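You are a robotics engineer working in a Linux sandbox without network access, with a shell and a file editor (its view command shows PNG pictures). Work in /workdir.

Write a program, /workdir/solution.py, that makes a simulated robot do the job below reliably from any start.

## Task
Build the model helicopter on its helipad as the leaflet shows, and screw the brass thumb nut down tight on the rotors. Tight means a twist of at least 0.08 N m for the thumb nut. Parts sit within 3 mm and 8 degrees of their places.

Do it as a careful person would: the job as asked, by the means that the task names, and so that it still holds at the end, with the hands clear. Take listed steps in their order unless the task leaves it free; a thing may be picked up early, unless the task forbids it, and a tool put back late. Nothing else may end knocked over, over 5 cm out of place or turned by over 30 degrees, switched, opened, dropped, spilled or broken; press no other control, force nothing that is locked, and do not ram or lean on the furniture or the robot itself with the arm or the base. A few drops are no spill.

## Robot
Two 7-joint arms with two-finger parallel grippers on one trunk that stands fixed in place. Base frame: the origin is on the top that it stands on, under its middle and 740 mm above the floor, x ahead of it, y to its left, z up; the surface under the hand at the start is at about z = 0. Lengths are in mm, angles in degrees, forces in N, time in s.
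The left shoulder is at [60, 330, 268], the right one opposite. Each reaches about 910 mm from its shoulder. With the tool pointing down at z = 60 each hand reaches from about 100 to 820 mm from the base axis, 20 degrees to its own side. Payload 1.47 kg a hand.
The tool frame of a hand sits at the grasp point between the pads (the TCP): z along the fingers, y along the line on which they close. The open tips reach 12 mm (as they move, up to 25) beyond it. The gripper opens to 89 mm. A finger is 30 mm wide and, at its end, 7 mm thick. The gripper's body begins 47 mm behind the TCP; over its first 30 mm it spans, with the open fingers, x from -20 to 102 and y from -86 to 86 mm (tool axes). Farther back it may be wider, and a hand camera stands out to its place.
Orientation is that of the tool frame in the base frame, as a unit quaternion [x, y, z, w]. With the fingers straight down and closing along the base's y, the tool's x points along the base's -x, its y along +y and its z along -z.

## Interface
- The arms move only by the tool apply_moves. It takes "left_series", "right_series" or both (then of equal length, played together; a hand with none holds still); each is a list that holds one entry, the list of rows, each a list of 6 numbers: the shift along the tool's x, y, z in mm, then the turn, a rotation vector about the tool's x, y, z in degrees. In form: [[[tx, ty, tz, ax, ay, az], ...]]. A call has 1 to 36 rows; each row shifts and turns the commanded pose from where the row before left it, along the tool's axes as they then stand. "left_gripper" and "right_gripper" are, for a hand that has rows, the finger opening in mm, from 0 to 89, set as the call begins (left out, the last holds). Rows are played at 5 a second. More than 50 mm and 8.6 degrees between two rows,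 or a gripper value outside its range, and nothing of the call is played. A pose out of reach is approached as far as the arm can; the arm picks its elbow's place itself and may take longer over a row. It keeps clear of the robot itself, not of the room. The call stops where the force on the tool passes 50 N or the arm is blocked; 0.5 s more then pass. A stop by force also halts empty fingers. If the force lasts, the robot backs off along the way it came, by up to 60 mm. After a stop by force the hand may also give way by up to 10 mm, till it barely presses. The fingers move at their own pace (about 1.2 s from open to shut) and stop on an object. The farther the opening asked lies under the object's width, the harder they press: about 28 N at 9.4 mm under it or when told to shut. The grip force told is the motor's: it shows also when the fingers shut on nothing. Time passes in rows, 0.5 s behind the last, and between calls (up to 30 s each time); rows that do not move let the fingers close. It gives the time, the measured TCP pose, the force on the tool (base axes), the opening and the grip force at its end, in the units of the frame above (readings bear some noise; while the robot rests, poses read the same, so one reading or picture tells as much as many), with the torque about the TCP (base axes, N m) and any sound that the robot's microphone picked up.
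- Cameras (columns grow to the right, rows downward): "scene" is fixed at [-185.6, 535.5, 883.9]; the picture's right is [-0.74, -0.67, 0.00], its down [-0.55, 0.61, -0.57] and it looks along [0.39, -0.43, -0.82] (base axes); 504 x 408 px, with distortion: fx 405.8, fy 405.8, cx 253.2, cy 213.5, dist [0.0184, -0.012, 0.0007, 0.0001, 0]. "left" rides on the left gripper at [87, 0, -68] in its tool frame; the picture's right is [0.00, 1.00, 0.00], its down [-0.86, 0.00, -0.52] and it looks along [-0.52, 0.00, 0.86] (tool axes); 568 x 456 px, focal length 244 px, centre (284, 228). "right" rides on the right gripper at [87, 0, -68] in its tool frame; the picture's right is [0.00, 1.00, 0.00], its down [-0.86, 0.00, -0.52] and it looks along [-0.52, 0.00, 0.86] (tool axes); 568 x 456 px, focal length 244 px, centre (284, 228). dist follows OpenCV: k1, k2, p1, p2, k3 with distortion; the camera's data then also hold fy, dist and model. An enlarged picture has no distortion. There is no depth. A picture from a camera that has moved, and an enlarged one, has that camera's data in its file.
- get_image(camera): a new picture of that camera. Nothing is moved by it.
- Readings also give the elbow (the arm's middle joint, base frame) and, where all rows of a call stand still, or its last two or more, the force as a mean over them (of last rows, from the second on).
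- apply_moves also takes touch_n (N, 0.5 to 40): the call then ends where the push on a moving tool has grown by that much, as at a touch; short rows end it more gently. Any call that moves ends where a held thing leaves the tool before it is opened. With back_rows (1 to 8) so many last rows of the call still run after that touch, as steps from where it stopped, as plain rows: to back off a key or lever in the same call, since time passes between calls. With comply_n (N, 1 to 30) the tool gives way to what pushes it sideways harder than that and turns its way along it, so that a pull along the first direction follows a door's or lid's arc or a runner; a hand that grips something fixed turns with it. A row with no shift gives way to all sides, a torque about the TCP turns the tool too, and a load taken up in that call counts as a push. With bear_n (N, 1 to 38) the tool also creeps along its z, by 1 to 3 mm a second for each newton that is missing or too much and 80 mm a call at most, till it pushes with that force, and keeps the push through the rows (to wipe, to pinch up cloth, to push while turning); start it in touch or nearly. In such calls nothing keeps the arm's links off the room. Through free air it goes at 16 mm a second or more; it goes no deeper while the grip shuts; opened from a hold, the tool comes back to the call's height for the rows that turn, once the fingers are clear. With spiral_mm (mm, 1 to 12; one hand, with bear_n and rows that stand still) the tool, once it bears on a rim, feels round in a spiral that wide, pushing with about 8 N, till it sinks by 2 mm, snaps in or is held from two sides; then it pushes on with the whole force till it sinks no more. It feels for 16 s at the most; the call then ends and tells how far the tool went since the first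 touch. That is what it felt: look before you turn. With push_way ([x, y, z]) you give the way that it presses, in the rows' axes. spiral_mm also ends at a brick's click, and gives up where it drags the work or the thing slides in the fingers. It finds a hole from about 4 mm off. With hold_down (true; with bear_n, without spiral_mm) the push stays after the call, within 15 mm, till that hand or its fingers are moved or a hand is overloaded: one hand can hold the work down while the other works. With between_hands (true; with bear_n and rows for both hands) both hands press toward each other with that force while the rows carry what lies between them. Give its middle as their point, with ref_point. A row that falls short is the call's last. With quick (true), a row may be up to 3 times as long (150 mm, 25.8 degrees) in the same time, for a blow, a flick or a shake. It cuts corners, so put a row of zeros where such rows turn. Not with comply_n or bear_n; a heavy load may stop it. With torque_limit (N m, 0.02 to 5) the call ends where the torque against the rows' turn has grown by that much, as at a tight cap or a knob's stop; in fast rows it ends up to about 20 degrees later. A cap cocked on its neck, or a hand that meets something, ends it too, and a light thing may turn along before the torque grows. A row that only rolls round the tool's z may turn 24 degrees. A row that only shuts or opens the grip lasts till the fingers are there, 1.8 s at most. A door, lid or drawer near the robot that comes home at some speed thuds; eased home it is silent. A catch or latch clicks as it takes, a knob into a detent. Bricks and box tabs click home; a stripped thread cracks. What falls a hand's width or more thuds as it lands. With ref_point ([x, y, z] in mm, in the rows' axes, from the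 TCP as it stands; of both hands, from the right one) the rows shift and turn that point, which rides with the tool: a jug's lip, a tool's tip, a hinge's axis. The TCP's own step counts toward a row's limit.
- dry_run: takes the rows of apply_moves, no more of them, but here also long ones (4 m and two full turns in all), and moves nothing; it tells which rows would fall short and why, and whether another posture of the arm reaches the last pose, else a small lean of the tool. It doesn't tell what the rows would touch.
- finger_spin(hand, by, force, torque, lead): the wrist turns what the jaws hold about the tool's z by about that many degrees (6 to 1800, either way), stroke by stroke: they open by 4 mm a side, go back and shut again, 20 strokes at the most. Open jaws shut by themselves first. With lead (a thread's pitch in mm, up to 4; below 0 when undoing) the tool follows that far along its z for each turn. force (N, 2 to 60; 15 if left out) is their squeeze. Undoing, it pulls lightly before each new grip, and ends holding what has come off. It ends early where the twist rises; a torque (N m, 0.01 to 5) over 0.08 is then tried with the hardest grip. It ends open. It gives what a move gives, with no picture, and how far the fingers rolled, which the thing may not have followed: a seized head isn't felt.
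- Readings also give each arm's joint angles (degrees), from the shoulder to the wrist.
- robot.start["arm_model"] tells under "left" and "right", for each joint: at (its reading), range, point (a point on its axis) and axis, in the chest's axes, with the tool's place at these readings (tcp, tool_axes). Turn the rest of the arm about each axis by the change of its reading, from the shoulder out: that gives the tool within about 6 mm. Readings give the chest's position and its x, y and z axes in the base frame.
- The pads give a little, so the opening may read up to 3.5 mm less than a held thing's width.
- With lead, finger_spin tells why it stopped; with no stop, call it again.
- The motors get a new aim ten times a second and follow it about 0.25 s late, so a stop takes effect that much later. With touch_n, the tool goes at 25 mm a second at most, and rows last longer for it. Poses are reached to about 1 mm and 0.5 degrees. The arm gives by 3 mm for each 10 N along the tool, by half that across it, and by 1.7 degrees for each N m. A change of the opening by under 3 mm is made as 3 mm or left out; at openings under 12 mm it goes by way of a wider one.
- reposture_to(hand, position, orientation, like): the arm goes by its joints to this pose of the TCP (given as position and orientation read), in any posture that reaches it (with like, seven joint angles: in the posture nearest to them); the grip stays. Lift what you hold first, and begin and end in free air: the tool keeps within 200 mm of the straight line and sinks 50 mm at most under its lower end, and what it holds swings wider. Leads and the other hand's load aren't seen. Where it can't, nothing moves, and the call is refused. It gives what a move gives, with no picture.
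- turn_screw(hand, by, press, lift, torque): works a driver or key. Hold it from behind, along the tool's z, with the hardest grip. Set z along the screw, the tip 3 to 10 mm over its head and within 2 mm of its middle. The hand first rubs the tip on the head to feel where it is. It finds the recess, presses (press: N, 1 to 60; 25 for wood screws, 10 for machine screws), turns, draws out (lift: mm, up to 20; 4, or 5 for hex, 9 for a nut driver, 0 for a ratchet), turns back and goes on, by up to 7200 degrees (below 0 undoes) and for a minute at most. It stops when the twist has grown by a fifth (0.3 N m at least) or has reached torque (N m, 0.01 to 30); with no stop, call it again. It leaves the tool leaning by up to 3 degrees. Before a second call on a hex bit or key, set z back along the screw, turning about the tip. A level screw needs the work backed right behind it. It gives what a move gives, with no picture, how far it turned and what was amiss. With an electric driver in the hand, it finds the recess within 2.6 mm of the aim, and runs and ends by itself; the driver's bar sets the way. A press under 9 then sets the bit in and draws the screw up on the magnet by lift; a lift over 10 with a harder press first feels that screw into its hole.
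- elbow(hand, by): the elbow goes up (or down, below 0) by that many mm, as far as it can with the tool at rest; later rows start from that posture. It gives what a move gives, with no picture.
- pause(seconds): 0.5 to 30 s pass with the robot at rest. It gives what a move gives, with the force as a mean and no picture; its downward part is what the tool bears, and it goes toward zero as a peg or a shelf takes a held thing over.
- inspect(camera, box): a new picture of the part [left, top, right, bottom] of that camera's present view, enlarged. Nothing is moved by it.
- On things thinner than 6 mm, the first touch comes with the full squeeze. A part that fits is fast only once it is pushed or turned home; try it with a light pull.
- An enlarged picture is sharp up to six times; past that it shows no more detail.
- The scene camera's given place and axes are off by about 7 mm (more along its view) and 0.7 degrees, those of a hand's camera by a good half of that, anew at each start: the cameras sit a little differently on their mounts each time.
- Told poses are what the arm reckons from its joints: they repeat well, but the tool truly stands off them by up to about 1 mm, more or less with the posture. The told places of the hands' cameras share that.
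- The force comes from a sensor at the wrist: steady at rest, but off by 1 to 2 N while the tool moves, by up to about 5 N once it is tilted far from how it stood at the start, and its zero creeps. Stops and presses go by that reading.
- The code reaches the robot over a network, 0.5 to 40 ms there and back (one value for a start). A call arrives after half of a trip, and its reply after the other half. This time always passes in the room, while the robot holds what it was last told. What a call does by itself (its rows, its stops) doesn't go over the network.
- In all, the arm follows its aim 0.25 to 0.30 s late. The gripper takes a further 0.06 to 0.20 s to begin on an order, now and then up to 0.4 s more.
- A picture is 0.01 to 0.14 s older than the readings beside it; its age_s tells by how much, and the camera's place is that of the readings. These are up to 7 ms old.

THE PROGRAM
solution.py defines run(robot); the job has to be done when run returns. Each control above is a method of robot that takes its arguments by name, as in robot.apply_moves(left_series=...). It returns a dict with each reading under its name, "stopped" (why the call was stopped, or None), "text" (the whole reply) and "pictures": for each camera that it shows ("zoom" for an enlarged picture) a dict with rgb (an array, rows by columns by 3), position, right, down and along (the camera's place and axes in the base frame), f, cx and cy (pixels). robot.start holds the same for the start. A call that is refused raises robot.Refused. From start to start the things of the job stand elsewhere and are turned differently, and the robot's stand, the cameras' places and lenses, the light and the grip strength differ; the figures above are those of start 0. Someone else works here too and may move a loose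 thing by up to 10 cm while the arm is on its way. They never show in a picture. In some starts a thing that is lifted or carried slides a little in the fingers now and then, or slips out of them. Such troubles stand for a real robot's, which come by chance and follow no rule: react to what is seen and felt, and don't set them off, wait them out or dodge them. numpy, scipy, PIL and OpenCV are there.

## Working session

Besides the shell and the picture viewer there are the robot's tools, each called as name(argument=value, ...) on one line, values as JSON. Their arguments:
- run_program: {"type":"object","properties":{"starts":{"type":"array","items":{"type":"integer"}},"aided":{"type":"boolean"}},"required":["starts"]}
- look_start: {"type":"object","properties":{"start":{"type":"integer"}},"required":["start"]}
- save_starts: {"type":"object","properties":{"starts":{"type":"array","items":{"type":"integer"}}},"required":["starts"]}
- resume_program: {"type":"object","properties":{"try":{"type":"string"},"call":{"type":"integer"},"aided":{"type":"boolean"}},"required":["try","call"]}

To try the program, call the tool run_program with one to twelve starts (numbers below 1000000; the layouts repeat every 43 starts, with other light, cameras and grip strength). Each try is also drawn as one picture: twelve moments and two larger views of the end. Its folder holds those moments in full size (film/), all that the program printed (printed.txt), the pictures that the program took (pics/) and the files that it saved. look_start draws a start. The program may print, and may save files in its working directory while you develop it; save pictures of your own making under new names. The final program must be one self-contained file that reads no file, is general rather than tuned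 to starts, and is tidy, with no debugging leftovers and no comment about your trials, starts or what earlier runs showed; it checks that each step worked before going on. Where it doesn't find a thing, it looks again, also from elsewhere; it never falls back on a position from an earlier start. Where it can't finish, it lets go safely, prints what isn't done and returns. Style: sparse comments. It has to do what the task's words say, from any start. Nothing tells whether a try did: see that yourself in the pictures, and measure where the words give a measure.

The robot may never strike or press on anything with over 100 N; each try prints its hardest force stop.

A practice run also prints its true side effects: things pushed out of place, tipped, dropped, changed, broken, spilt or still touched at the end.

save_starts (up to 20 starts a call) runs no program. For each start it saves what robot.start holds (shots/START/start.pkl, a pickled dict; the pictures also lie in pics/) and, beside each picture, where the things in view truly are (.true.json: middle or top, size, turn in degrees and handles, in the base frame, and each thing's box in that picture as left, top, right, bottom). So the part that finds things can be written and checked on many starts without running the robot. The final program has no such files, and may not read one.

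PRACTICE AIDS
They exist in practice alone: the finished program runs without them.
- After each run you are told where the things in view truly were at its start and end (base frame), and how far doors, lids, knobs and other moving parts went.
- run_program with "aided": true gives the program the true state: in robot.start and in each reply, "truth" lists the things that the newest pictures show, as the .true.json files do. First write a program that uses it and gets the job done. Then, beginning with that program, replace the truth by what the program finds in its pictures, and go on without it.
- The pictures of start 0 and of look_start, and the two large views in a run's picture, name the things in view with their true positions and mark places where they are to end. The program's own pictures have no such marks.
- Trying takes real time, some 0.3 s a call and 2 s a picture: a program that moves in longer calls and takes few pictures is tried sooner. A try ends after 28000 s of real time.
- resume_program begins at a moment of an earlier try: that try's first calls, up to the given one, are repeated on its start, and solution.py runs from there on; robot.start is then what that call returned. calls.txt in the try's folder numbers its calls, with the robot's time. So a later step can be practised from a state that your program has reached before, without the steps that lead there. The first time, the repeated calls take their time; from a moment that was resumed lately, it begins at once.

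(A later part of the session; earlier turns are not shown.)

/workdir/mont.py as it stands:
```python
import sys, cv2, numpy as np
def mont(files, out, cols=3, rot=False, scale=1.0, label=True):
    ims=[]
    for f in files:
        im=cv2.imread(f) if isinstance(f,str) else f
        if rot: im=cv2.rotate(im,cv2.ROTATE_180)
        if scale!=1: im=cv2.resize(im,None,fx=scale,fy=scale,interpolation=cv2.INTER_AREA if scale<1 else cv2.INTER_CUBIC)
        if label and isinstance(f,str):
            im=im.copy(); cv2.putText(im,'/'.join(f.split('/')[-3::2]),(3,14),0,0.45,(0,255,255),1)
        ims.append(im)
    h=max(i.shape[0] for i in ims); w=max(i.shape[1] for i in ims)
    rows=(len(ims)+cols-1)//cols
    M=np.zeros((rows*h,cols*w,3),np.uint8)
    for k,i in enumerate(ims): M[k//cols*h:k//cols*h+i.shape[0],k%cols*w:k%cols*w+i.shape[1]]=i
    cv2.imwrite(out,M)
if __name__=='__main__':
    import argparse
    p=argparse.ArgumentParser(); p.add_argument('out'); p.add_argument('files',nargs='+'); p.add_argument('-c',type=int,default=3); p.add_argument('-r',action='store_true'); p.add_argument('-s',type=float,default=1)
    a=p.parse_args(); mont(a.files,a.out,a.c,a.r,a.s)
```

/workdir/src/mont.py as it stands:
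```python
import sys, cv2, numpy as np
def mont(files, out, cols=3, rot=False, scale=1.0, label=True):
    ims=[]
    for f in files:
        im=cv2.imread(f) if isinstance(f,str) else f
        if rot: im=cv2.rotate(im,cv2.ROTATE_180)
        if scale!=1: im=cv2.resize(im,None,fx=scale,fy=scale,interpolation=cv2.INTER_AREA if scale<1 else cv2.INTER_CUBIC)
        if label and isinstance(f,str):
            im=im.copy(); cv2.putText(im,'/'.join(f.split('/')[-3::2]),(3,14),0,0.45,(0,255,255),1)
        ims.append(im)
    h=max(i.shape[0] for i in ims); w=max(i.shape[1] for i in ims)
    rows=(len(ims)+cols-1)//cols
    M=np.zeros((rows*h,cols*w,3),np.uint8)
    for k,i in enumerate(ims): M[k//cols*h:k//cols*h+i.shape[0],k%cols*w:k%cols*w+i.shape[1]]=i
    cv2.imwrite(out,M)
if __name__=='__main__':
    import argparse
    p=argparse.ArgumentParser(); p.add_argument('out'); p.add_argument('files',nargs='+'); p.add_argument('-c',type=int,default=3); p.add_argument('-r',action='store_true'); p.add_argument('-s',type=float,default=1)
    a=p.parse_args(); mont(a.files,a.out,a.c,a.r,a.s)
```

```bash
cd /workdir; awk '/checkpoint canopy/{f=1} f' runs/027_start6/log.txt | cut -c1-170 | head -120
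```

```text
checkpoint canopy 341.1 cpu 45
== cowl seat r c29/15 w34+16 lean 10>9 s0 d5.3 at [ 449.5 -339.2    8. ] 341.1
#59 follow cowl s0.68 c0.88 n217 d[ 0.1 -0.5  0. ] r[ 0.   0.  -0.1]
#60 follow cowl s0.59 c0.84 n210 d[-0.1 -0.2  0. ] r[0.  0.  0.4]
grip cowl [-0.2 -0.4  0.3] 34.0 34
#61 gripped cowl s0.77 c0.68 n206 d[0.1 1.1 0.8] r[-0.6 -1.  -0.1]
#62 held cowl s0.84 c0.78 n206 d[ 0.6 -0.6  0. ] r[ 0.1  0.6 -0.2]
#63 pad  s0.78 c0.00 n596 d[0.7 1.4 0.3] r[-0.3  0.   0. ]
#64 held cowl s0.83 c0.77 n205 d[-0.2  0.1  0. ] r[-0.   0.1  0.1]
#65 pad  s0.77 c0.00 n1074 [0.78, 0.76] d[ 0.2 -0.1  0.1] r[ 0.1  0.  -0. ]
 try 0 [-0.1 -0.  -0.3]
  lower 0.7 [-0.5  0.2  0.5] [ 0.3 -0.5] stopped in row 2
#66 pad  s0.75 c0.00 n516 d[-0.1 -0.1  0. ] r[-0.  -0.1  0. ]
#67 sits 0.41 0.41 cowl s0.92 c0.00 n159 d[0.2 0.2 0.1] r[-0.6  0.4  0.1]
checkpoint cowl 373.9 cpu 47
#68 examine fin s0.91 c0.83 n437 [0.89, 0.92] at [ 231.2 -508.1    6. ] tilt 101
== fin ASIDE r c125/69 w30+16 lean 21>59 s0 d-0.8 at [ 231.7 -491.9    9.1] 380.3
#69 follow fin s0.75 c0.70 n194 d[-0.3  1.2  0. ] r[ 0.  -0.   0.6]
#70 follow fin s0.64 c0.68 n188 d[0.8 1.5 0. ] r[ 0.  -0.  -0.2]
grip fin [-0.1 -0.3  0.2] 29.6 29.7
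#71 gripped fin s0.85 c0.56 n186 d[-2.2  0.6  0.8] r[-0.1 -0.4 -2.1]
#72 examine fin s0.94 c0.86 n371 [0.96, 0.92] at [274.5 180.7  24.5] tilt 0
== fin seat r c7/1 w14+16 lean 0>0 s0 d4.5 at [274.5 180.7   8. ] 417.0
#73 follow fin s0.86 c0.86 n154 d[ 0.3 -1.3  0. ] r[ 0.  0. -0.]
#74 follow fin s0.73 c0.75 n150 d[-0.  -0.8  0. ] r[-0.  -0.  -0.3]
grip fin [ 0.4 -0.8  0.7] 14.1 14
#75 gripped fin s0.80 c0.51 n139 d[-0.3  0.4  0.1] r[-0.5  0.4  0.2]
#76 held fin s0.84 c0.72 n139 d[0.1 0.2 0. ] r[-0.   0.1  0.3]
#77 pad  s0.56 c0.00 n416 d[ 0.1 -0.3  0.1] r[-0.2 -0.3  0.2]
#78 boom boom s0.92 c0.00 n229 d[ 0.5 -0.3  0.1] r[ 0.1 -0.  -0.4]
#79 held fin s0.81 c0.68 n139 d[-0.5 -0.1  0. ] r[-0.   0.1  0.2]
#80 pad  s0.55 c0.00 n874 [0.56, 0.54] d[0.  0.1 0.2] r[-0.   0.1  0. ]
#81 boom boom s0.59 c0.00 n174 d[ 0.1 -0.1  0.1] r[0.1 0.  0.2]
 try 0 [-0.  -0.3 -0.5]
  lower -1.6 [-0.5 -0.4  0.9] [0.6 0.3] stopped in row 6
#82 pad  s0.59 c0.00 n417 d[-0.  -0.1 -0.5] r[ 0.  -0.1  0. ]
#83 boom boom s0.94 c0.00 n192 d[ 0.2  0.3 -0. ] r[-0.   0.  -0.2]
#84 sits 0.64 0.49 fin s0.82 c0.00 n139 d[ 0.3  0.  -0.1] r[ 0.1  0.1 -0.9]
checkpoint fin 440.8 cpu 55
== rotor seat l c12/2 w22+16 lean 0>0 s0 d6.0 at [424.6 -72.8   8. ] 440.8
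#85 follow rotor s0.85 c0.70 n326 d[-0.3  0.6 -0. ] r[-0.  -0.  -0.3]
#86 follow rotor s0.83 c0.60 n309 d[ 0.2 -0.  -0. ] r[-0.  0. -0.]
grip rotor [ 0.3 -0.9 -0.3] 22.1 22
#87 gripped rotor s0.84 c0.52 n190 d[ 0.1  1.8 -0.1] r[ 0.  -0.8 -0.4]
#88 SLID 0.38 rotor s0.90 c0.79 n192 d[ 2.  -1.9 -0.4] r[0.2 1.5 0.4]
#89 pad  s0.69 c0.00 n497 d[-1.2  0.  -1.3] r[ 0.3  0.1 -0.4]
#90 held rotor s0.88 c0.78 n187 d[-0.6 -0.1 -0. ] r[ 0.  -0.1 -0.1]
#91 pad  s0.71 c0.00 n995 [0.71, 0.71] d[ 0.1 -0.3 -0.2] r[ 0.1  0.1 -0. ]
 try 0 [ 0.2 -0.4 -0.1]
  lower 0.3 [0.1 0.3 1.3] [-0.3  0. ] stopped in row 2
#92 pad  s0.69 c0.00 n546 d[-0.   0.5  0.2] r[-0.1 -0.2  0.1]
#93 sits 0.18 0.18 rotor s0.27 c0.00 n267 d[-0.1  0.1  0. ] r[-0.1 -0.1 -0.4]
#94 pad  s0.66 c0.00 n1187 [0.69, 0.62] d[-0.2  0.4  0.6] r[-0.1 -0.1  0.2]
#95 sits 0.26 0.21 rotor s0.30 c0.00 n699 [0.29, 0.32] d[-0.2  0.   0.2] r[ 0.2 -0.3 -0.6]
!! the rotor doesn't sit
#96 examine rotor s0.28 c0.60 n405 [0.27, 0.29] at [250.3 -67.1  37.2] tilt 90
#97 examine rotor s0.79 c0.70 n823 [0.85, 0.73] at [ 392.  -332.9   15. ] tilt 0
== rotor seat r c26/10 w22+16 lean 0>0 s8 d6.0 at [ 392.  -332.9    8. ] 517.6
#98 follow rotor s0.82 c0.83 n324 d[-0.2  0.6  0. ] r[-0. -0. -0.]
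#99 follow rotor s0.76 c0.74 n308 d[-0.3  0.6  0. ] r[-0. -0.  0.]
grip rotor [ 0.6 -0.4 -0. ] 22.1 22
#100 gripped rotor s0.88 c0.63 n194 d[0.3 0.7 0.1] r[-0.2  0.8  0. ]
#101 held rotor s0.90 c0.84 n191 d[0.7 0.1 0. ] r[-0.   0.1 -0.1]
#102 pad  s0.79 c0.00 n483 d[1.1 0.3 0.4] r[-0.1  0.1 -0.1]
#103 held rotor s0.92 c0.83 n188 d[-0.3  0.1  0. ] r[-0.   0.1 -0.1]
#104 pad  s0.76 c0.00 n978 [0.79, 0.74] d[ 0.2 -0.   0.1] r[0. 0. 0.]
 try 0 [ 0.6 -0.3 -0.1]
  lower 51.4 [-0.6  0.   0.3] [-0.4  0.8] stopped in row 4
#105 held rotor s0.91 c0.85 n189 d[ 0.3 -0.1  0. ] r[-0.   0.1  0. ]
#106 pad  s0.75 c0.00 n1474 [0.79, 0.74, 0.73] d[-0.1 -0.   0. ] r[-0.  0.  0.]
 try 1 [0.1 0.9 0.3]
  lower 13.4 [-0.9 -1.1  1. ] [-0. -1.] stopped in row 1
  lower 13.4 [-1.1 -0.9  0.8] [ 0.1 -0.9] stopped in row 3
  lower 13.5 [-0.8 -0.9  0.5] [ 0.2 -0.6] stopped in row 3
  lower 13.8 [-1.1 -1.6  0.9] [0.2 0.4] stopped in row 3
  lower 13.8 [-0.7 -1.5  0.5] [ 0.3 -0.3] stopped in row 2
  lower 13.6 [-0.6 -1.3  0.5] [-0.   0.4] stopped in row 3
  lower 13.7 [-0.6 -1.3  0.9] [-0.7 -0.1] stopped in row 3
  lower 13.7 [-0.8 -1.4  0.3] [-0.  -0.1] stopped in row 2
 try 2 [ 0.5 -0.5 -0.2]
  lower 13.2 [-0.8 -0.9  0.7] [-0.7  0.2] stopped in row 1
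  lower 13.2 [-0.6 -0.9  1. ] [-0.5  0.3] stopped in row 3
  lower 13.4 [-0.9 -0.2  0.8] [0.2 0. ] stopped in row 3
  lower 13.4 [-0.7 -0.3  0.2] [-0.1  0.5] stopped in row 3
  lower 13.4 [-0.9 -0.7  0.8] [1.  0.3] stopped in row 3
  lower 13.2 [-0.3 -0.4  0.5] [-0.8 -0.2] stopped in row 3
  lower 13.3 [-0.5 -0.3  0.4] [-0.2  0.2] stopped in row 3
  lower 13.3 [-0.9 -0.3  0.6] [ 0.4 -0.1] stopped in row 3
 try 3 [0.9 0.6 0.6]
  lower 51.3 [-0.5 -0.2  0.2] [-0.9 -0.9] stopped in row 3
 try 4 [-0.3  0.1 -0.6]
  lower 51.1 [-0.5  0.  -0.1] [ 0.1 -0.4] stopped in row 4
 try 5 [ 0.2 -0.1  0. ]
  lower 51.5 [-0.3 -0.1  0.4] [-0.1  0.1] stopped in row 4
 try 6 [0.2 0.2 0.4]
  lower 51.3 [-0.4 -0.1 -0.1] [-0.6 -0.2] stopped in row 4
 try 7 [ 0.2 -0.1  0.2]
  lower 51.1 [-0.7 -0.1  0.3] [-0.3  0.3] stopped in row 4
!! the rotor doesn't go on
#107 examine rotor s0.83 c0.63 n792 [0.86, 0.79] at [278.1 234.6  15. ] tilt 0
== rotor seat r c28/6 w22+16 lean 0>0 s4 d6.0 at [278.1 234.6   8. ] 613.6
#108 follow rotor s0.78 c0.56 n325 d[0.  1.2 0. ] r[ 0.  -0.  -0.1]
#109 follow rotor s0.77 c0.50 n310 d[0.6 0.6 0. ] r[-0.  0.  0.]
grip rotor [-0.4  0.7  0.6] 22.1 22
#110 gripped rotor s0.87 c0.49 n191 d[-1.4  0.3  0. ] r[-0.1  0.6 -0. ]
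#111 held rotor s0.94 c0.80 n190 d[1.  0.2 0. ] r[-0.   0.1 -0.1]
#112 pad  s0.77 c0.00 n490 d[-0.   0.1 -0.5] r[0.1 0.  0. ]
#113 held rotor s0.94 c0.81 n191 d[0.  0.1 0. ] r[ 0.   0.1 -0. ]
#114 pad  s0.77 c0.00 n988 [0.77, 0.77] d[0.  0.2 0.3] r[0.  0.1 0. ]
 try 0 [ 0.3  0.3 -0.3]
  lower 38.0 [-0.7 -0.4 -0.3] [-0.5 -0.6] stopped in row 8
  lower 14.1 [-1.2 -1.4  0.6] [-0.1  0.2] stopped in row 1
  lower 14.4 [-0.8 -1.1  1.1] [-0.2 -0.4] stopped in row 3
  lower 14.2 [-1.3 -1.   0.7] [0.  0.5] stopped in row 2
  lower 14.0 [-1.4 -0.7  1.3] [ 0.3 -0.7] stopped in row 3
  lower 14.1 [-0.7 -1.1  0.6] [-0.2 -0.1] stopped in row 3
  lower 14.3 [-0.8 -1.3  0.9] [-0.3  0.5] stopped in row 3
  lower 14.1 [-0.9 -0.9  0.1] [ 0.1 -0.4] stopped in row 3
#115 held rotor s0.93 c0.81 n189 d[0.2 0.2 0. ] r[-0.   0.1  0.1]
#116 pad  s0.76 c0.00 n1494 [0.77, 0.77, 0.75] d[ 0.2 -0.1 -0.1] r[-0.  0. -0.]
```

```bash
cd /workdir; python dev/mn.py 027_start6 91-96; cat dev/mn.py; ls runs/027_start6 | head -30; cat src/b_models.py | sed -n 1,132p
```

```text
import sys,glob,cv2
sys.path.insert(0,'/workdir/src')
from mont import mont
run=glob.glob(f'/workdir/runs/{sys.argv[1]}*')[0]; ims=[]
for a in sys.argv[2:]:
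    lo,_,hi=a.partition('-')
    for n in range(int(lo),int(hi or lo)+1): ims+=[cv2.imread(f) for f in sorted(glob.glob(f'{run}/n/{n:03d}_*.jpg'))]
k=1 if len(ims)<=6 else .75
mont([cv2.resize(i,None,fx=k,fy=k,interpolation=cv2.INTER_AREA) for i in ims],'/workdir/tmp/a.png',3 if len(ims)<=6 else 4)
calls.txt
cp_boom.pkl
cp_cabin.pkl
cp_canopy.pkl
cp_cowl.pkl
cp_fin.pkl
cp_gear.pkl
cp_helipad.pkl
film
film.png
log.txt
n
pics
printed.txt
solution.py
from a_geom import *

# Parts are modelled upright, nose toward +x, with their underside at z = 0.


def pin(x, y, z0, z1, colour="wood", tip=1.8):
    return [prism(circle(x, y, 3, 16), z0, z1 - 1.5, colour),
            prism(circle(x, y, 3, 16), z1 - 1.5, z1, colour, circle(x, y, tip, 16))]


def holes(spots, z, up):
    return [e for x, y in spots for e in marking(level(circle(x, y, 3.2), z), Z * up, -1)]


def side_panels(y, boxes, bright):
    return [e for s in (-1, 1) for box in boxes
            for e in marking([(x, s * y, z) for x, z in rect(*box)], Y * s, bright)]


def bar(section, x0, x1, colour):
    return Solid([(x0, y, z) for y, z in section], [(x1, y, z) for y, z in section], colour)


def helipad_shape():
    solids = [prism(rect(-135, 135, -55, 55), 0, 18, "slate"), prism(circle(-78, 0, 5), 18, 57, "wood")]
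    paint = [(rect(-131.5, 131.5, -51.4, 51.4), 1), (rect(-129.9, 129.9, -49.9, 49.9), -1),
             (circle(52.3, 0, 49.8, 64), 1), (circle(52.3, 0, 46, 64), -1), ([(108.3, -18), (126, 0), (108.3, 18)], 1)]
    return Shape(solids + pin(33, 0, 18, 42) + pin(67, 0, 18, 42),
                 [e for ring, bright in paint for e in marking(level(ring, 18.2), Z, bright)], 3)


def gear_shape():
    solids = [prism(chamfered(-27, 27, 12.8, 3.5, 3), 7, 15, "dark")]
    skid = [(y + np.sign(y), z + np.sign(z)) for y, z in circle(0, 0, 2, 20, 0.5)]
    for s in (-1, 1):
        solids.append(bar([(25 * s + y, 3 + z) for y, z in skid], -41.6, 41.6, "dark"))
        leg = [(14 * s, 15), (27 * s, 5.5), (23 * s, 4), (12 * s, 11)]
        solids += [bar(leg, x - 3, x + 3, "dark") for x in (-20, 20)]
    spots = [(-17, 0), (17, 0)]
    return Shape(solids, holes(spots, 15, 1) + holes(spots, 7, -1))


def cabin_shape():
    solids = [prism(rect(-35, 29, -22, 22), 0, 42, "grey"),
              prism(mirrored([(29, -22), (55, -18), (65, -8)]), 0, 16, "grey"),
              prism(mirrored([(-65, -12), (-35, -21.8)]), 0, 24, "grey")]
    solids += pin(-3, 0, 42, 110, "brass", 2) + pin(-23, 0, 42, 51) + pin(44, -8, 16, 25) + pin(44, 8, 16, 25)
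    solids += pin(-58, 0, 24, 33) + pin(-45, 0, 24, 33)
    panels = side_panels(22, [(-27, -9, 24, 37), (1, 19, 24, 37), (-34, 28, 10, 17)], 0)
    return Shape(solids, panels + holes([(-20, 0), (14, 0)], 0, -1))


def boom_shape():
    solids = [prism(mirrored([(-66, -7), (36, -11), (66, -11)]), 0, 15, "grey"),
              prism(rect(-36, -18, -24, 24), 9.5, 12.5, "orange")]
    return Shape(solids + pin(-58, 0, 15, 24) + pin(-45, 0, 15, 24), holes([(44, 0), (57, 0)], 0, -1))


def canopy_shape():
    base, top = mirrored([(-17, -21), (7, -17.5), (17, -8)]), mirrored([(-17, -17.5), (-7, -15), (-2, -7.5)])
    return Shape([prism(base, 0, 12, "blue"), prism(base, 12, 25, "blue", top)], holes([(-3, -8), (-3, 8)], 0, -1), 1)


def fin_shape():
    outline = [(-11, 12), (17, 12), (-3, 33), (-17, 33)]
    blade = Solid([(x, -3, z) for x, z in outline], [(x, 3, z) for x, z in outline], "red")
    return Shape([prism(chamfered(-11, 17, 7, 2, 2), 0, 12, "red"), blade], holes([(-3.5, 0), (9.5, 0)], 0, -1), 1)


def cowl_shape():
    spots = [(-16, 0), (4, 0)]
    return Shape([prism(mirrored([(-26, -12), (-18, -17), (18, -17), (26, -9)]), 0, 16, "white")],
                 holes(spots, 16, 1) + holes(spots, 0, -1) + side_panels(17, [(-12, 10, 5, 11)], -1), 1)


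def rotor_shape():
    solids = [prism(circle(0, 0, 11), 0, 14, "grey")]
    for x0, x1, colour in (-104, -88, "yellow"), (-88, 88, "dark"), (88, 104, "yellow"):
        solids.append(prism(rect(x0, x1, -6.4, 6.4), 8, 11, colour))
    tips = [e for x0 in (-104, 88) for z, up in ((11, 1), (8, -1))
            for e in marking(level(rect(x0, x0 + 16, -6.4, 6.4), z), Z * up, 1)[1 if x0 < 0 else 3::4]]
    return Shape(solids, holes([(0, 0)], 14, 1) + holes([(0, 0)], 0, -1) + tips)


def spacer_shape():
    rim, face = circle(0, 0, 8), circle(0, 0, 7.5)
    return Shape([prism(face, 0, 0.5, "steel", rim), prism(rim, 0.5, 11.5, "steel"), prism(rim, 11.5, 12, "steel", face)],
                 holes([(0, 0)], 12, 1) + holes([(0, 0)], 0, -1), 1)


def nut_shape():
    return Shape([prism(circle(0, 0, 13), 4, 13, "brass"), prism(circle(0, 0, 7), 0, 4, "brass")],
                 holes([(0, 0)], 13, 1) + holes([(0, 0)], 0, -1), 1)


def leaflet_shape():
    """A tent of card; the origin lies at the middle of its printed face's lower edge."""
    outline = [(0, 0), (193, 0), (135, 265)]
    return Shape([Solid([(x, -210, z) for x, z in outline], [(x, 210, z) for x, z in outline], "white")], step=6)


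def board_shape():
    strips = [prism(rect(82, 108, y - 4, y + 4), 8, 11, "wood") for y in (215, 300)]
    return Shape([prism(rect(-140, 140, -380, 380), 0, 8, "green")] + strips, step=3)


TABLE = Shape([prism(rect(-300, 1200, -1200, 1200), -400, 0, "wood")], step=1000), np.eye(4)
TRUNK = Shape([prism(rect(-300, 75, -55, 55), 0, 130, "dark")], step=20), np.eye(4)
PLINTH = Shape([prism(circle(0, 0, 79), 0, 290, "grey")], step=15)
SHAPES = {"board": board_shape(), "leaflet": leaflet_shape(),
          "helipad": helipad_shape(), "gear": gear_shape(), "cabin": cabin_shape(), "boom": boom_shape(),
          "canopy": canopy_shape(), "fin": fin_shape(), "cowl": cowl_shape(), "rotor": rotor_shape(),
          "spacer": spacer_shape(), "nut": nut_shape()}


def fingertip(opening):
    """How far the tips reach beyond the TCP: the fingers swing on 55 mm links."""
    return np.sqrt(55 ** 2 - (opening / 2 - 9) ** 2) - 30


@functools.lru_cache(maxsize=None)
def hand_shape(opening, fingers=True):
    tip, y = fingertip(opening), opening / 2
    solids = [prism(rect(-20, 20, -52, 52), -77, -47, "hand"), prism(rect(-43, 43, -64, 64), -160, -77, "hand"),
              prism(rect(68, 102, -24, 24), -98, -55, "camera")]
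    for s in (-1, 1):
        solids += [prism(rect(-15, 15, s * y, s * (y + 7)), tip - 48, tip, "finger"),
                   prism(rect(-13, 13, s * (y + 7), s * (y + 27)), tip - 48, tip - 13, "hand",
                         rect(-13, 13, s * (y + 7), s * (y + 13))),
                   prism(rect(-19, 19, s * 10, s * max(50, y + 42)), -77, tip - 46, "hand",
                         rect(-19, 19, s * (y + 3), s * (y + 36)))]
    return Shape([s for s in solids if fingers or s.colour != "finger"], step=6)
```

View /workdir/tmp/a.png

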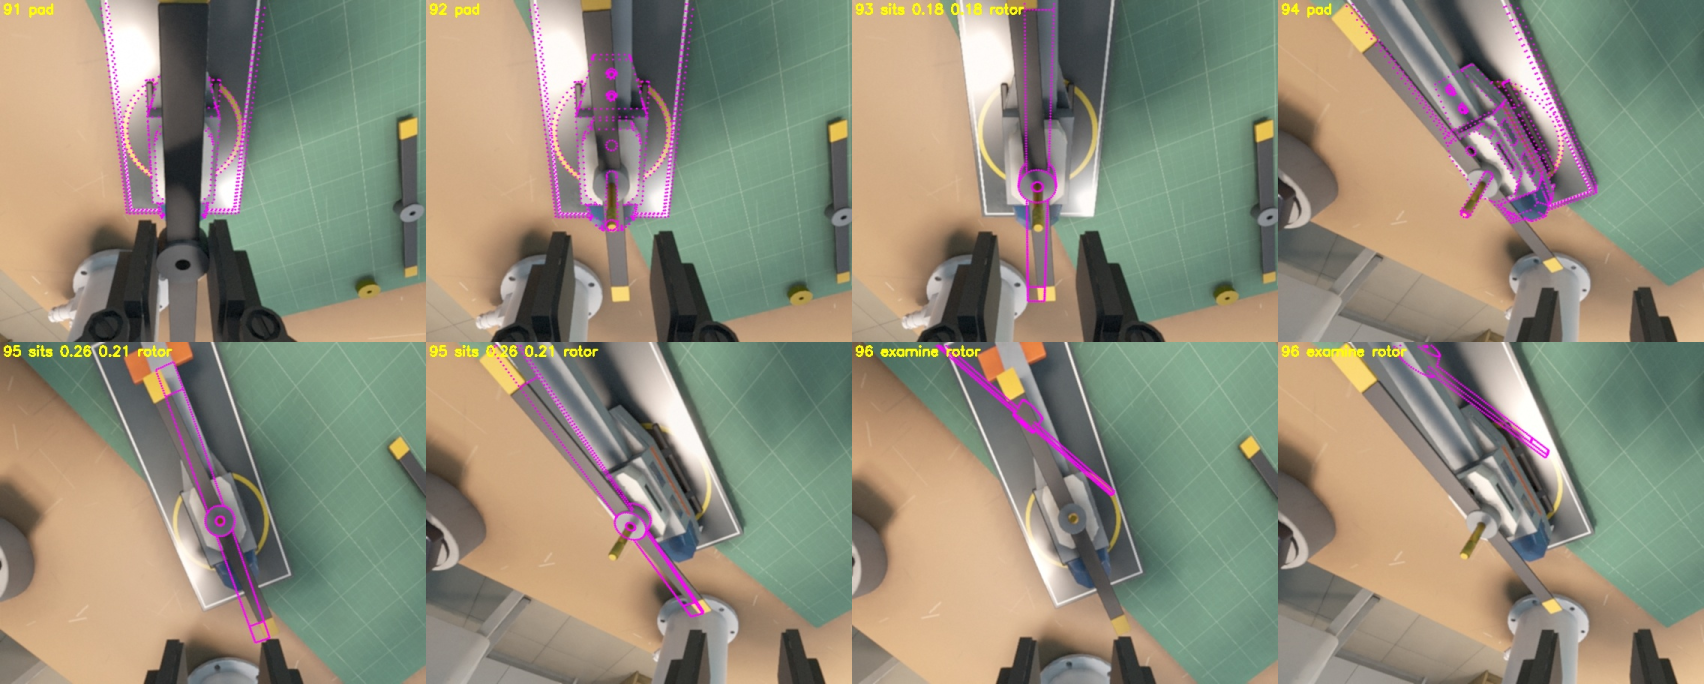

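```bash
cd /workdir; for n in 2 3 4 5 7 8 9 10 11; do echo == $n; grep -B2 "sits.*rotor" runs/027_start$n/log.txt | grep -v pad | grep -v "^--" | cut -c1-130; done; cat runs/027_start9/printed.txt | head; cat src/f_find.py | sed -n 1,400p | grep -n "def \|^class" 
```

```text
== 2
  lower -0.2 [-0.4  0.6  1.2] [-0.3  0.4] stopped in row 1
#73 sits 0.77 0.64 rotor s0.91 c0.00 n291 d[-0.2 -0.3 -0.2] r[ 0.3 -0.1  0.1]
  lower -0.0 [-0.3  0.1  0.7] [0.6 0.4] stopped in row 1
#91 sits 0.76 0.68 second rotor s0.91 c0.00 n300 d[-0.1 -0.5  0.1] r[ 0.2 -0.1 -0.4]
== 3
  lower 0.3 [ 0.1 -0.7  1.1] [-0.1  0.4] stopped in row 2
#72 sits 0.75 0.67 rotor s0.91 c0.00 n252 d[0.5 0.3 0. ] r[-0.1  0.5  0.1]
  lower -0.7 [-0.2  0.   0.6] [ 0.  -0.3] stopped in row 1
#95 sits 0.84 0.62 second rotor s0.90 c0.00 n254 d[0.5 0.4 0.2] r[-0.4  0.4 -0. ]
== 4
  lower 0.5 [-0.1 -0.1  0.1] [ 0.4 -0.8] stopped in row 2
#72 sits 0.86 0.68 rotor s0.91 c0.00 n282 d[ 0.2 -0.   0.4] r[-0.3  0.2  0.2]
  lower 0.5 [-0.1  0.1  1.3] [-0.3  0. ] stopped in row 1
#92 sits 0.81 0.62 second rotor s0.87 c0.00 n289 d[ 0.2  0.2 -0.2] r[-0.4  0.1 -0.2]
== 5
  lower 0.2 [-0.2 -0.6  0.2] [0.3 0.2] stopped in row 1
#92 sits 0.81 0.66 rotor s0.90 c0.00 n295 d[-0.1  0.1  0.3] r[-0.2 -0.1  0.1]
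  lower -0.1 [-0.4  0.   0.2] [ 0.2 -0.8] stopped in row 1
#120 sits 0.82 0.68 second rotor s0.86 c0.00 n300 d[-0.1  0.2  0.3] r[-0.4  0.   0.1]
== 7
  lower 0.2 [-0.4 -0.4  0.5] [ 0.3 -0.1] stopped in row 1
#71 sits 0.72 0.57 rotor s0.87 c0.00 n319 d[ 0.6  0.2 -0.1] r[-0.   0.5 -0.1]
  lower -0.5 [-0.2 -0.3  1.1] [0.3 1. ] stopped in row 1
#97 sits 0.71 0.64 second rotor s0.83 c0.00 n343 d[0.5 0.3 0.1] r[-0.2  0.4  0.9]
== 8
  lower 0.2 [-0.5  0.5  1.2] [-0.1  0.8] stopped in row 2
#95 sits 0.71 0.57 rotor s0.87 c0.00 n282 d[ 0.  -0.2  0.2] r[0.  0.1 0. ]
  lower 0.2 [-0.3  0.7  1.1] [0.6 0.3] stopped in row 1
#117 sits 0.78 0.65 second rotor s0.86 c0.00 n301 d[ 0.6 -0.1  0.1] r[0.1 0.4 0.4]
== 9
  lower 0.3 [0.1 0.6 1.2] [ 0.3 -0.8] stopped in row 2
#74 sits 0.69 0.55 rotor s0.85 c0.00 n303 d[ 0.2 -0.8  0. ] r[ 0.1  0.1 -0.4]
  lower -0.7 [-0.1  0.5  0.7] [-0.1  1.5] stopped in row 1
#93 sits 0.38 0.33 second rotor s0.46 c0.00 n293 d[-0.1 -0.  -0. ] r[-0.  -0.1 -0.8]
== 10
  lower -0.2 [-0.4 -0.2  0.1] [0.1 0.1] stopped in row 2
#77 sits 0.73 0.56 rotor s0.89 c0.00 n277 d[ 0.1  0.2 -0.4] r[-0.2  0.   0.2]
  lower -0.3 [ 0.1 -0.3  1.7] [-0.3  0.4] stopped in row 6
#135 sits 0.69 0.61 second rotor s0.88 c0.00 n288 d[0.1 0.  0.1] r[ 0.1  0.1 -0.5]
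== 11
  lower -0.1 [-0.2 -0.1  0.6] [-0.3  0.5] stopped in row 2
#72 sits 0.79 0.66 rotor s0.88 c0.00 n284 d[ 0.1  0.2 -0. ] r[-0.3  0.1  0.2]
  lower -0.2 [-0.3 -0.1  0.8] [0.5 0.7] stopped in row 1
#94 sits 0.70 0.61 second rotor s0.86 c0.00 n304 d[ 0.2  0.2 -0.3] r[-0.4  0.   0.1]
the left hand was held up: stopped in row 1 (left hand): the force on the tool changed by as much as was asked; trying again
21:def likeness(rgb, colour):
30:def coloured(view, shape, T, others=()):
42:class Balance:
45:    def __init__(self, kind):
61:def attitudes(kind, toppled):
73:class Scan:
76:    def __init__(self, view, kind):
94:    def cells(self, pts):
97:    def seeds(self, allowed, known, count):
117:    def slide(self, T):
137:    def guesses(self, pixel, ground, toppled, count):
152:def likenesses(kind):
158:def differ(kind, A, B):
165:def judged(shape, fit, views, others=(), bonus=0):
173:def ranked(fits):
177:def locked(shape, guess, views, off, **options):
184:def kind_of(name):
188:class Bench(Room):
191:    def __init__(self, robot):
196:    def ground(self, pts, inset=0):
209:    def clearance(self, shape, T, inset=0):
213:    def on_table(self, pts):
217:    def resting(self, kind, fit, views, known):
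233:    def spot(self, name, views, allowed, toppled, seeds=3, guesses=()):
245:        def fitted(poses, reaches):
255:    def find_parts(self, names):
268:    def measure(self, name, views, guess):
273:        def near(pts):
282:    def find_room(self):
305:    def calibrate(self, arm, views):
```

```bash
cd /workdir; cat src/c_vision.py; sed -n 60,318p src/f_find.py
```

```text
from b_models import *

CAMERA = pose([87, 0, -68], rot(Y, -31.2) @ rot(Z, 90))
FOCAL, PICTURE = 244.3, np.array([568, 456])


class View:
    """A picture with its camera; blockers are (shape, pose) pairs of the robot that stand in it."""

    def __init__(self, picture, mount=np.eye(4), blockers=()):
        axes = np.c_[picture["right"], picture["down"], picture["along"]]
        self.told = pose(picture["position"], Rotation.from_matrix(axes).as_matrix())
        self.camera, self.blockers = self.told @ mount, list(blockers)
        self.f, self.centre = picture["f"], np.array([picture["cx"], picture["cy"]]) - 0.5
        self.rgb = picture["rgb"]
        self.size = np.array(self.rgb.shape[1::-1])
        self.image = cv2.GaussianBlur(self.rgb.astype(np.float32), (0, 0), 0.9)

    @property
    def eye(self):
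        return self.camera[:3, 3]

    def project(self, pts):
        q = apply(inv(self.camera), pts)
        return q[..., :2] / np.maximum(q[..., 2:], 1) * self.f + self.centre

    def rays(self, pixels):
        q = (np.asarray(pixels, float) - self.centre) / self.f
        return np.concatenate([q, np.ones_like(q[..., :1])], -1) @ self.camera[:3, :3].T

    def on_level(self, pixels, z):
        rays = self.rays(pixels)
        return self.eye + rays * ((z - self.eye[2]) / np.minimum(rays[..., 2:], -1e-3))

    def mm_per_pixel(self, pts):
        return np.maximum((pts - self.eye) @ self.camera[:3, 2], 1) / self.f

    def clear(self, pts, others=()):
        """Whether each point lies in the picture with nothing in front of it."""
        u = self.project(pts)
        ok = np.all((u > 4) & (u < self.size - 5), 1)
        for shape, T in self.blockers + list(others):
            k = np.flatnonzero(ok)
            eye, local = apply(inv(T), self.eye), apply(inv(T), pts[k])
            near = np.linalg.norm(np.cross(unit(local - eye), shape.middle - eye), axis=1) < shape.radius + 1
            if near.any() and shape.distance(eye[None])[0] > 1:
                ok[k[near]] = ~shape.hides(local[near], eye, 0.3)
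        return ok


def sample(image, pixels):
    pixels = pixels.astype(np.float32)
    return cv2.remap(image, pixels[..., 0], pixels[..., 1], cv2.INTER_LINEAR, borderMode=cv2.BORDER_REPLICATE)


class Edges:
    """The model edges that a view should show, each with the nearest strong edge found across it."""

    def __init__(self, view, shape, T, reach, others=()):
        k, outline = shape.seen_edges(apply(inv(T), view.eye))
        ok = view.clear(apply(T, shape.at[k]), others)
        k, self.outline = k[ok], outline[ok] | (shape.bright[k[ok]] != 0)
        self.view, self.local, self.count = view, shape.at[k], len(k)
        if not len(k):
            return
        pts = apply(T, self.local)
        u = view.project(pts)
        ahead = view.project(apply(T, self.local + 0.1 * shape.tangent[k])) - u
        along = unit(ahead)
        self.normal, self.scale = np.c_[along[:, 1], -along[:, 0]], view.mm_per_pixel(pts)
        self.length = np.minimum(np.linalg.norm(ahead, axis=1) * self.scale / 0.1, 1)
        span = float(np.clip(reach / np.median(self.scale), 2, 45))
        step = max(0.5, span / 24)
        s = np.arange(-np.ceil(span / step) - 2, np.ceil(span / step) + 3) * step
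        line = u[:, None] + self.normal[:, None] * s[:, None]
        profile = sum(sample(view.image, line + a * along[:, None]) for a in (-1.5, 0, 1.5)) / 3
        change = (profile[:, 2:] - profile[:, :-2]) / max(1, step)
        strength = np.linalg.norm(change, axis=2) / (profile.mean((1, 2))[:, None] + 20)
        strength[shape.bright[k][:, None] * change[..., :2].sum(2) < 0] = 0
        left, mid, right = strength[:, :-2], strength[:, 1:-1], strength[:, 2:]
        merit = np.where((mid > left) & (mid >= right) & (mid > 0.03), np.minimum(mid, 0.3) ** 0.7, 0)
        merit *= np.exp(-1.5 * (s[2:-2] / span) ** 2)
        best = np.arange(len(k)), merit.argmax(1)
        bend = np.minimum(left[best] - 2 * mid[best] + right[best], -1e-6)
        offset = s[2:-2][best[1]] + step * np.clip(0.5 * (left[best] - right[best]) / bend, -0.5, 0.5)
        self.found = u + self.normal * offset[:, None]
        self.weight = np.minimum(mid[best] / 0.1, 1) * (merit[best] > 0) * self.length

    def errors(self, T, offset=np.zeros(3)):
        """Distances in mm across the edges, and their gradients with respect to the points."""
        pts = apply(T, self.local) - offset
        view = self.view
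        u = view.project(pts)
        slope = np.c_[self.normal, -np.sum(self.normal * (u - view.centre), 1) / view.f] @ view.camera[:3, :3].T
        return np.sum((u - self.found) * self.normal, 1) * self.scale, slope, pts


class Fit:
    """The pose of a shape fitted to the edges in some views; support is the share of its edges that were met.

    spread gives how far the guess may be off (shift, then turn, along the given axes), play how far each camera may.
    With calibrate, the common error of the cameras' mount is fitted as well. Given matches are kept throughout.
    """

    def __init__(self, shape, guess, views, reaches, spread=(20,) * 6, axes=np.eye(3), others=(), play=0.4,
                 pivot=None, calibrate=False, matches=None):
        self.pose, self.mount, self.support, self.seen = guess, np.eye(4), 0.0, 0
        offsets, drift, pivot = np.zeros((len(views), 3)), np.zeros(6), shape.middle if pivot is None else pivot
        self.offsets, self.supports = offsets, []
        stiffness = 1 / np.r_[spread, np.repeat((4, 0.5) if calibrate else (1e-4, 1e-4), 3),
                              np.full(offsets.size, play if len(views) > 1 else 1e-4)] ** 2
        for reach in reaches:
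            T, middle = self.pose, apply(self.pose, pivot)
            self.edges = matches or [Edges(v, shape, shifted(T, -d), reach, others) for v, d in zip(views, offsets)]
            rows = [self.equations(e, i, middle, axes, offsets) for i, e in enumerate(self.edges) if e.count]
            if not rows:
                return
            J, error, weight, scale = (np.concatenate(c) for c in zip(*rows))
            gone = np.r_[(middle - apply(guess, pivot)) @ axes, rotvec(T[:3, :3] @ guess[:3, :3].T) @ axes,
                         drift, offsets.ravel()]
            x = np.zeros(len(gone))
            for narrowing in (1, 0.6, 0.4, 0.25, 0.18):
                w = weight / (1 + ((error + J @ x) / np.maximum(reach * narrowing, 0.6 * scale)) ** 2) ** 2
                x = np.linalg.solve(J.T @ (J * w[:, None]) + np.diag(stiffness), -J.T @ (error * w) - stiffness * gone)
            R = rot(axes @ x[3:6])
            self.pose = pose(middle + axes @ x[:3] - R @ middle, R) @ T
            offsets += x[12:].reshape(-1, 3)
            if calibrate:
                drift += x[6:12]
                self.mount = self.mount @ pose(x[6:9], rot(x[9:12]))
                for view in views:
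                    view.camera = view.camera @ pose(x[6:9], rot(x[9:12]))
        met = expected = 0
        for e, d in zip(self.edges, offsets):
            if e.count:
                share = np.where(e.outline, 1, 0.4)
                hit = np.sum(share * e.weight * np.exp(-(e.errors(self.pose, d)[0] / (0.3 + e.scale)) ** 2))
                met, expected = met + hit, expected + np.sum(share * e.length)
                self.supports.append(hit / np.sum(share * e.length))
        self.support, self.seen = met / expected, expected

    def equations(self, edges, index, middle, axes, offsets):
        error, slope, pts = edges.errors(self.pose, offsets[index])
        R, degree = edges.view.camera[:3, :3], np.radians(1)
        J = np.zeros((edges.count, 12 + offsets.size))
        J[:, :6] = np.c_[slope @ axes, degree * np.cross(pts - middle, slope) @ axes]
        J[:, 6:12] = -np.c_[slope @ R, degree * np.cross(pts - edges.view.eye, slope) @ R]
        J[:, 12 + 3 * index:15 + 3 * index] = -slope
        weight = edges.weight * min(1, 80 / edges.count) / (0.12 ** 2 + (0.5 * edges.scale) ** 2)
        return J, error, weight, edges.scale

def attitudes(kind, toppled):
    """How a thing may lie, apart from turns about the vertical."""
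    if not toppled:
        return [np.eye(3)]
    ways = (0,) if kind in ROUND else (0, 180) if kind == "rotor" else range(0, 360, 45)
    ups, found = [rot(rot(Z, way) @ X, tilt) @ Z for tilt in (25, 50) for way in ways], [Z]
    for up in [*Balance(kind).stable, *ups]:
        if all(angle(up, S[:3, :3] @ other) > 12 for other in found for S in likenesses(kind)):
            found.append(up)
    return [swing(up, Z) for up in found[1:]]


class Scan:
    """Coarse maps of the edges and colours in a view, over which the outline of one kind of thing is slid."""

    def __init__(self, view, kind):
        self.view, self.kind, self.shape = view, kind, SHAPES[kind]
        self.cell = float(np.clip(self.shape.radius / 25, 1.2, 4))
        size = np.round(view.size * min(1, view.mm_per_pixel(view.on_level(view.size / 2, 8)) / self.cell)).astype(int)
        self.zoom = size / view.size
        image = cv2.resize(view.image, size, interpolation=cv2.INTER_AREA)
        gx, gy = (cv2.Sobel(np.log(image + 20), cv2.CV_32F, *d, scale=1 / 8) for d in ((1, 0), (0, 1)))
        total = np.sum(gx ** 2 + gy ** 2, 2) + 1e-9
        self.edge = np.clip(np.sqrt(total) / 0.2 - 0.15, 0, 1)
        self.colours = sorted(set(self.shape.skin[2]))
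        maps = [self.edge * (np.sum((gx * np.cos(a) + gy * np.sin(a)) ** 2, 2) / total) ** 3
                for a in np.arange(8) * np.pi / 8]
        maps = [0.5 * (m + cv2.dilate(m, np.ones((3, 3)))) for m in maps] + [likeness(image, c) for c in self.colours]
        self.patch = likeness(image, PATCHES[kind][0])
        self.reach = int((7 + 0.45 * PATCHES[kind][2]) / self.cell)
        self.windows = np.lib.stride_tricks.sliding_window_view(
            np.pad(np.float32(maps), [(0, 0)] + [(2 * self.reach + 1,) * 2] * 2), (2 * self.reach + 1,) * 2, (1, 2))

    def cells(self, pts):
        return (self.view.project(pts) + 0.5) * self.zoom - 0.5

    def seeds(self, allowed, known, count):
        """Pixels where the thing's colour gathers, apart from the known things, with the strength of each."""
        pixels = (np.moveaxis(np.indices(self.edge.shape)[::-1], 0, -1) + 0.5) / self.zoom - 0.5
        free = allowed(self.view.on_level(pixels, 8)).astype(np.float32)
        for shape, T in self.view.blockers + list(known):
            for solid in shape.solids:
                pts = apply(T, solid.points)
                if self.view.mm_per_pixel(pts).min() * self.view.f > 10:
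                    outline = cv2.convexHull(np.round(self.cells(pts)).astype(np.int32))
                    cv2.fillConvexPoly(free, outline, 0.3 if solid.colour == "slate" else 0)
                    cv2.polylines(free, [outline], True, 0, 3)
        radius = PATCHES[self.kind][2] / self.cell
        patch, edge = (cv2.GaussianBlur(m * free, (0, 0), r * radius) for m, r in ((self.patch, 0.5), (self.edge, 0.7)))
        evidence = patch * np.minimum(edge, 1.5 / radius)
        for _ in range(count):
            y, x = np.unravel_index(evidence.argmax(), evidence.shape)
            if evidence[y, x] > 0.02 / radius:
                yield evidence[y, x], pixels[y, x]
            cv2.circle(evidence, (int(x), int(y)), int(max(1.3 * radius, 1.5 * self.reach)), 0, -1)

    def slide(self, T):
        """The best score of the outline at a pose when shifted a little across the picture, and that pose."""
        shape, eye = self.shape, apply(inv(T), self.view.eye)
        k, outline = shape.seen_edges(eye, 160)
        u = self.cells(apply(T, shape.at[k]))
        along = self.cells(apply(T, shape.at[k] + shape.tangent[k])) - u
        channel = np.round(np.arctan2(-along[:, 0], along[:, 1]) * 8 / np.pi).astype(int) % 8
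        weight = np.linalg.norm(along, axis=1) * np.where(outline | (shape.bright[k] != 0), 1, 0.4)
        pts, normals, colours = (column[::2] for column in shape.skin)
        facing = np.sum(unit(eye - pts) * normals, 1)
        front = facing > 0.1
        u = np.clip(np.round(np.vstack([u, self.cells(apply(T, pts[front]))])).astype(int) + self.reach + 1,
                    0, np.array(self.windows.shape[2:0:-1]) - 1)
        channel = np.r_[channel, 8 + np.searchsorted(self.colours, colours[front])]
        weight = np.r_[weight / weight.sum(), 0.4 * facing[front] / facing[front].sum()].astype(np.float32)
        score = np.tensordot(weight, self.windows[channel, u[:, 1], u[:, 0]], 1)
        shift = (np.array(np.unravel_index(score.argmax(), score.shape))[::-1] - self.reach) / self.zoom
        middle = apply(T, shape.middle)
        return score.max(), shifted(T, self.view.on_level(self.view.project(middle) + shift, middle[2]) - middle)

    def guesses(self, pixel, ground, toppled, count):
        """The likeliest poses of the thing, lying on a level with its patch near the pixel."""
        shape, found = self.shape, []
        for R in attitudes(self.kind, toppled):
            turns = 1 if self.kind in ROUND and abs(R[2, 2]) > 0.99 else int(1.8 * shape.radius / self.cell) + 4
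            lift, patch = ground - (shape.points @ R[2]).min(), R @ PATCHES[self.kind][1]
            for turn in (rot(Z, 360 * i / turns) for i in range(turns)):
                found.append(self.slide(pose(self.view.on_level(pixel, lift + patch[2]) - turn @ patch, turn @ R)))
        best = []
        for _, T in sorted(found, key=lambda pair: -pair[0]):
            if len(best) < count and all(differ(self.kind, T, other) > 25 for other in best):
                best.append(T)
        return best


def likenesses(kind):
    """The turns about a part's upright axis that leave it looking the same."""
    step = 15 if kind in ROUND else 180 if kind in ("gear", "rotor") else 360
    return [pose(R=rot(Z, yaw)) for yaw in range(0, 360, step)]


def differ(kind, A, B):
    """The angle between two attitudes of a part, as far as it shows."""
    if kind in ROUND:
        return angle(A[:3, 2], B[:3, 2])
    return min(np.linalg.norm(rotvec(inv(A) @ B @ S)) for S in likenesses(kind))


def judged(shape, fit, views, others=(), bonus=0):
    """The fit with its merit: mostly the share of edges met, partly the colours."""
    tints = [t for t in (coloured(view, shape, fit.pose, others) for view in views) if t is not None]
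    fit.tint = np.mean(tints) if tints else 0
    fit.merit = fit.support + 0.3 * fit.tint + bonus
    return fit


def ranked(fits):
    return sorted(fits, key=lambda fit: -fit.merit)


def locked(shape, guess, views, off, **options):
    """The best of several fits that start a little to each side, so that lines side by side aren't mixed up."""
    fits = [Fit(shape, shifted(guess, off * way), views, (1.6 * off, off, 2, 1.5), **options)
            for way in (0 * X, X + Y, X - Y, Y - X, -X - Y)]
    return max(fits, key=lambda fit: fit.support)


def kind_of(name):
    return name.split()[-1]


class Bench(Room):
    """Finds the things on the table and keeps track of them."""

    def __init__(self, robot):
        super().__init__(robot)
        self.panoramas, self.leads, self.merits, self.play = [], {}, {}, 3
        self.last = {}  #DEV

    def ground(self, pts, inset=0):
        """The height of the table, the board or the helipad under some points."""
        height = np.zeros(np.shape(pts)[:-1])
        for name, count in ("board", 3), ("helipad", 1):
            if name in self.things:
                shape, T = self.things[name]
                local = apply(inv(T), pts)
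                for solid in shape.solids[:count]:
                    low, high = solid.points.min(0), solid.points.max(0)
                    within = np.all(((local > low + inset) & (local < high - inset))[..., :2], -1)
                    height = np.where(within, pts[..., 2] + (high[2] - local[..., 2]) / T[2, 2], height)
        return height

    def clearance(self, shape, T, inset=0):
        pts = apply(T, shape.probes)
        return np.min(pts[:, 2] - self.ground(pts, inset))

    def on_table(self, pts):
        x, y = pts[..., 0], pts[..., 1]
        return (x > 0) & (x < 750) & (y < self.wall - 4) & (y > self.things["board"][1][1, 3] - 590)

    def resting(self, kind, fit, views, known):
        """The fit made anew with the thing lying on the ground, and flat on it if the views allow that."""
        shape, T, loose = SHAPES[kind], fit.pose, 0.02 if len(views) == 1 or self.play > 1 else 1.0
        middle = apply(T, shape.middle)
        ray = middle - min(views, key=lambda view: -view.clear(apply(T, shape.probes)).sum()).eye
        up = T[:3, :3] @ (Z if T[2, 2] > 0.85 else max(Balance(kind).stable, key=lambda up: up @ T[2, :3]))
        flat = pose(middle - swing(up, Z) @ middle, swing(up, Z)) @ T
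        options = [(T, (3, 3, 0.3 + loose, 5, 5, 5), 0)] + [(flat, (3, 3, 0.05, 0.05, 0.05, 5), 0.05)] * int(up[2] > 0.85)
        fits = []
        for guess, spread, bonus in options:
            guess = shifted(guess, -ray / ray[2] * np.clip(self.clearance(shape, guess, 2), -14, 14))
            refit = Fit(shape, guess, views, (3, 2, 1.5, 1.2), spread, others=known, play=self.play + 0.3)
            fits.append(judged(shape, refit, views, known, bonus))
        sunk = max(0, -self.clearance(shape, T, 2) - 1 - self.play)
        return ranked(fits + [judged(shape, fit, views, known, -0.15 - 0.05 * sunk)])[0]

    def spot(self, name, views, allowed, toppled, seeds=3, guesses=()):
        """Fits of a thing at the likely places in some views, the best first."""
        kind, shape = kind_of(name), SHAPES[kind_of(name)]
        known, guesses = self.standing(name, "board") + self.plinths, list(guesses)
        scans = [Scan(view, kind) for view in views]
        places = [(*seed, scan) for scan in scans for seed in scan.seeds(allowed, known, seeds)]
        for strength, pixel, scan in places:
            if strength > 0.1 * max(place[0] for place in places):
                ground = 8 if kind == "helipad" else float(self.ground(scan.view.on_level(pixel, 12)))
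                guesses += scan.guesses(pixel, ground, False, 2)
                guesses += scan.guesses(pixel, ground, True, 6) if toppled else []

        def fitted(poses, reaches):
            return [judged(shape, Fit(shape, T, views, reaches, (10, 10, 4, 8, 8, 10), others=known, play=self.play),
                           views, known) for T in poses]

        fits = ranked(fitted(guesses, (8, 5, 3, 2, 1.5, 1.2)))[:6]
        if toppled and kind in TURNOVER:
            fits += fitted([fit.pose @ pose((0, 0, 2 * TURNOVER[kind]), rot(X, 180)) for fit in fits[:3]], (3, 2, 1.2))
            fits = [fit for fit in fits if kind in ("rotor", "nut") or fit.pose[2, 2] > -0.2]
        return fits if kind == "helipad" else ranked(self.resting(kind, fit, views, known) for fit in fits)

    def find_parts(self, names):
        """Finds loose parts in the panoramas: first those that plainly stand upright, then the rest."""
        for name in names:
            self.things.pop(name, None)
        for toppled, needed in (False, 0.88), (True, 0.6):
            for name in sorted(names, key=lambda name: -SHAPES[kind_of(name)].radius):
                if name not in self.things:
                    fits = self.spot(name, self.panoramas, self.on_table, toppled, 3 + toppled)
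                    self.leads[name] = [fit.pose for fit in fits if fit.merit > 0.55]
                    self.last[name] = fits  #DEV
                    if fits and fits[0].merit > needed:
                        self.things[name], self.merits[name] = (SHAPES[kind_of(name)], fits[0].pose), fits[0].merit

    def measure(self, name, views, guess):
        """The best fit of a part near a guess in close views, or None."""
        shape = SHAPES[kind_of(name)]
        middle = apply(guess, shape.middle)

        def near(pts):
            return np.linalg.norm((pts - middle)[..., :2], axis=-1) < shape.radius + 25

        fits = self.spot(name, views, near, False, 1, [guess])
        if not (fits and fits[0].merit > 0.95 and fits[0].pose[2, 2] > 0.9999):
            fits = self.spot(name, views, near, True, 2, [guess])
        self.last[name] = fits  #DEV
        return fits[0] if fits and fits[0].merit > 0.7 else None

    def find_room(self):
        """Finds the board, the wall and the leaflet in the panoramas."""
        seen = {}
        for view, colour in itertools.product(self.panoramas, ("green", "blue")):
            mask = cv2.morphologyEx(np.uint8(likeness(view.image[::4, ::4], colour) > 0.1), cv2.MORPH_OPEN, np.ones((5, 5)))
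            _, labels, stats, _ = cv2.connectedComponentsWithStats(mask)
            for label in np.flatnonzero(stats[1:, cv2.CC_STAT_AREA] > 900) + 1:
                pts = view.on_level(np.argwhere(labels == label)[:, ::-1] * 4, 8 if colour == "green" else 0)
                if colour == "blue" and np.median(pts[:, 1]) > 450 or colour == "green" and pts[:, 1].max() > -400:
                    seen.setdefault(colour, []).append(pts)
        if "green" not in seen:
            raise Trouble("the board isn't in sight")
        middle, size, yaw = cv2.minAreaRect(np.float32(np.vstack(seen["green"])[:, :2]))
        guess = pose((*middle, 0), rot(Z, (yaw + 45) % 90 - 45))
        flat = (20, 20, 0.01, 0.01, 0.01, 5)
        board = locked(SHAPES["board"], guess, self.panoramas, 6, spread=flat, play=self.play).pose
        self.things["board"] = SHAPES["board"], board
        self.wall = np.percentile(np.vstack(seen["blue"])[:, 1], 0.3) - 5 if "blue" in seen else board[1, 3] + 580
        fits = [Fit(SHAPES["leaflet"], board @ pose((175, y, 0), rot(Z, yaw)), self.panoramas, (25, 15, 8, 4, 2), flat,
                    play=self.play) for y in range(-75, 76, 25) for yaw in (-5, 0, 5)]
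        self.things["leaflet"] = SHAPES["leaflet"], max(fits, key=lambda fit: fit.support).pose
        return max(f.support for f in fits)  #DEV

    def calibrate(self, arm, views):
        """Works out how the arm's camera truly sits from views of the helipad."""
        shape, T = self.things["helipad"]
        singles = [locked(shape, Fit(shape, T, [view], (14, 9, 6), (10, 10, 3, 2, 2, 2)).pose, [view], 2.5,
                          spread=(10, 10, 6, 2, 2, 2)) for view in views]
        matches = [fit.edges[0] for fit in singles if fit.support > 0.5]
        views = [edges.view for edges in matches]
        if len(views) < 3:
            raise Trouble(f"the {arm.side} camera shows too little of the helipad")
        first = Fit(shape, T, views, (30, 10, 4, 2), calibrate=True, matches=matches)
        final = Fit(shape, first.pose, views, (1.5, 1.2, 1), calibrate=True)
        arm.mount = arm.mount @ first.mount @ final.mount
        self.things["helipad"] = shape, final.pose
        return final  #DEV
```

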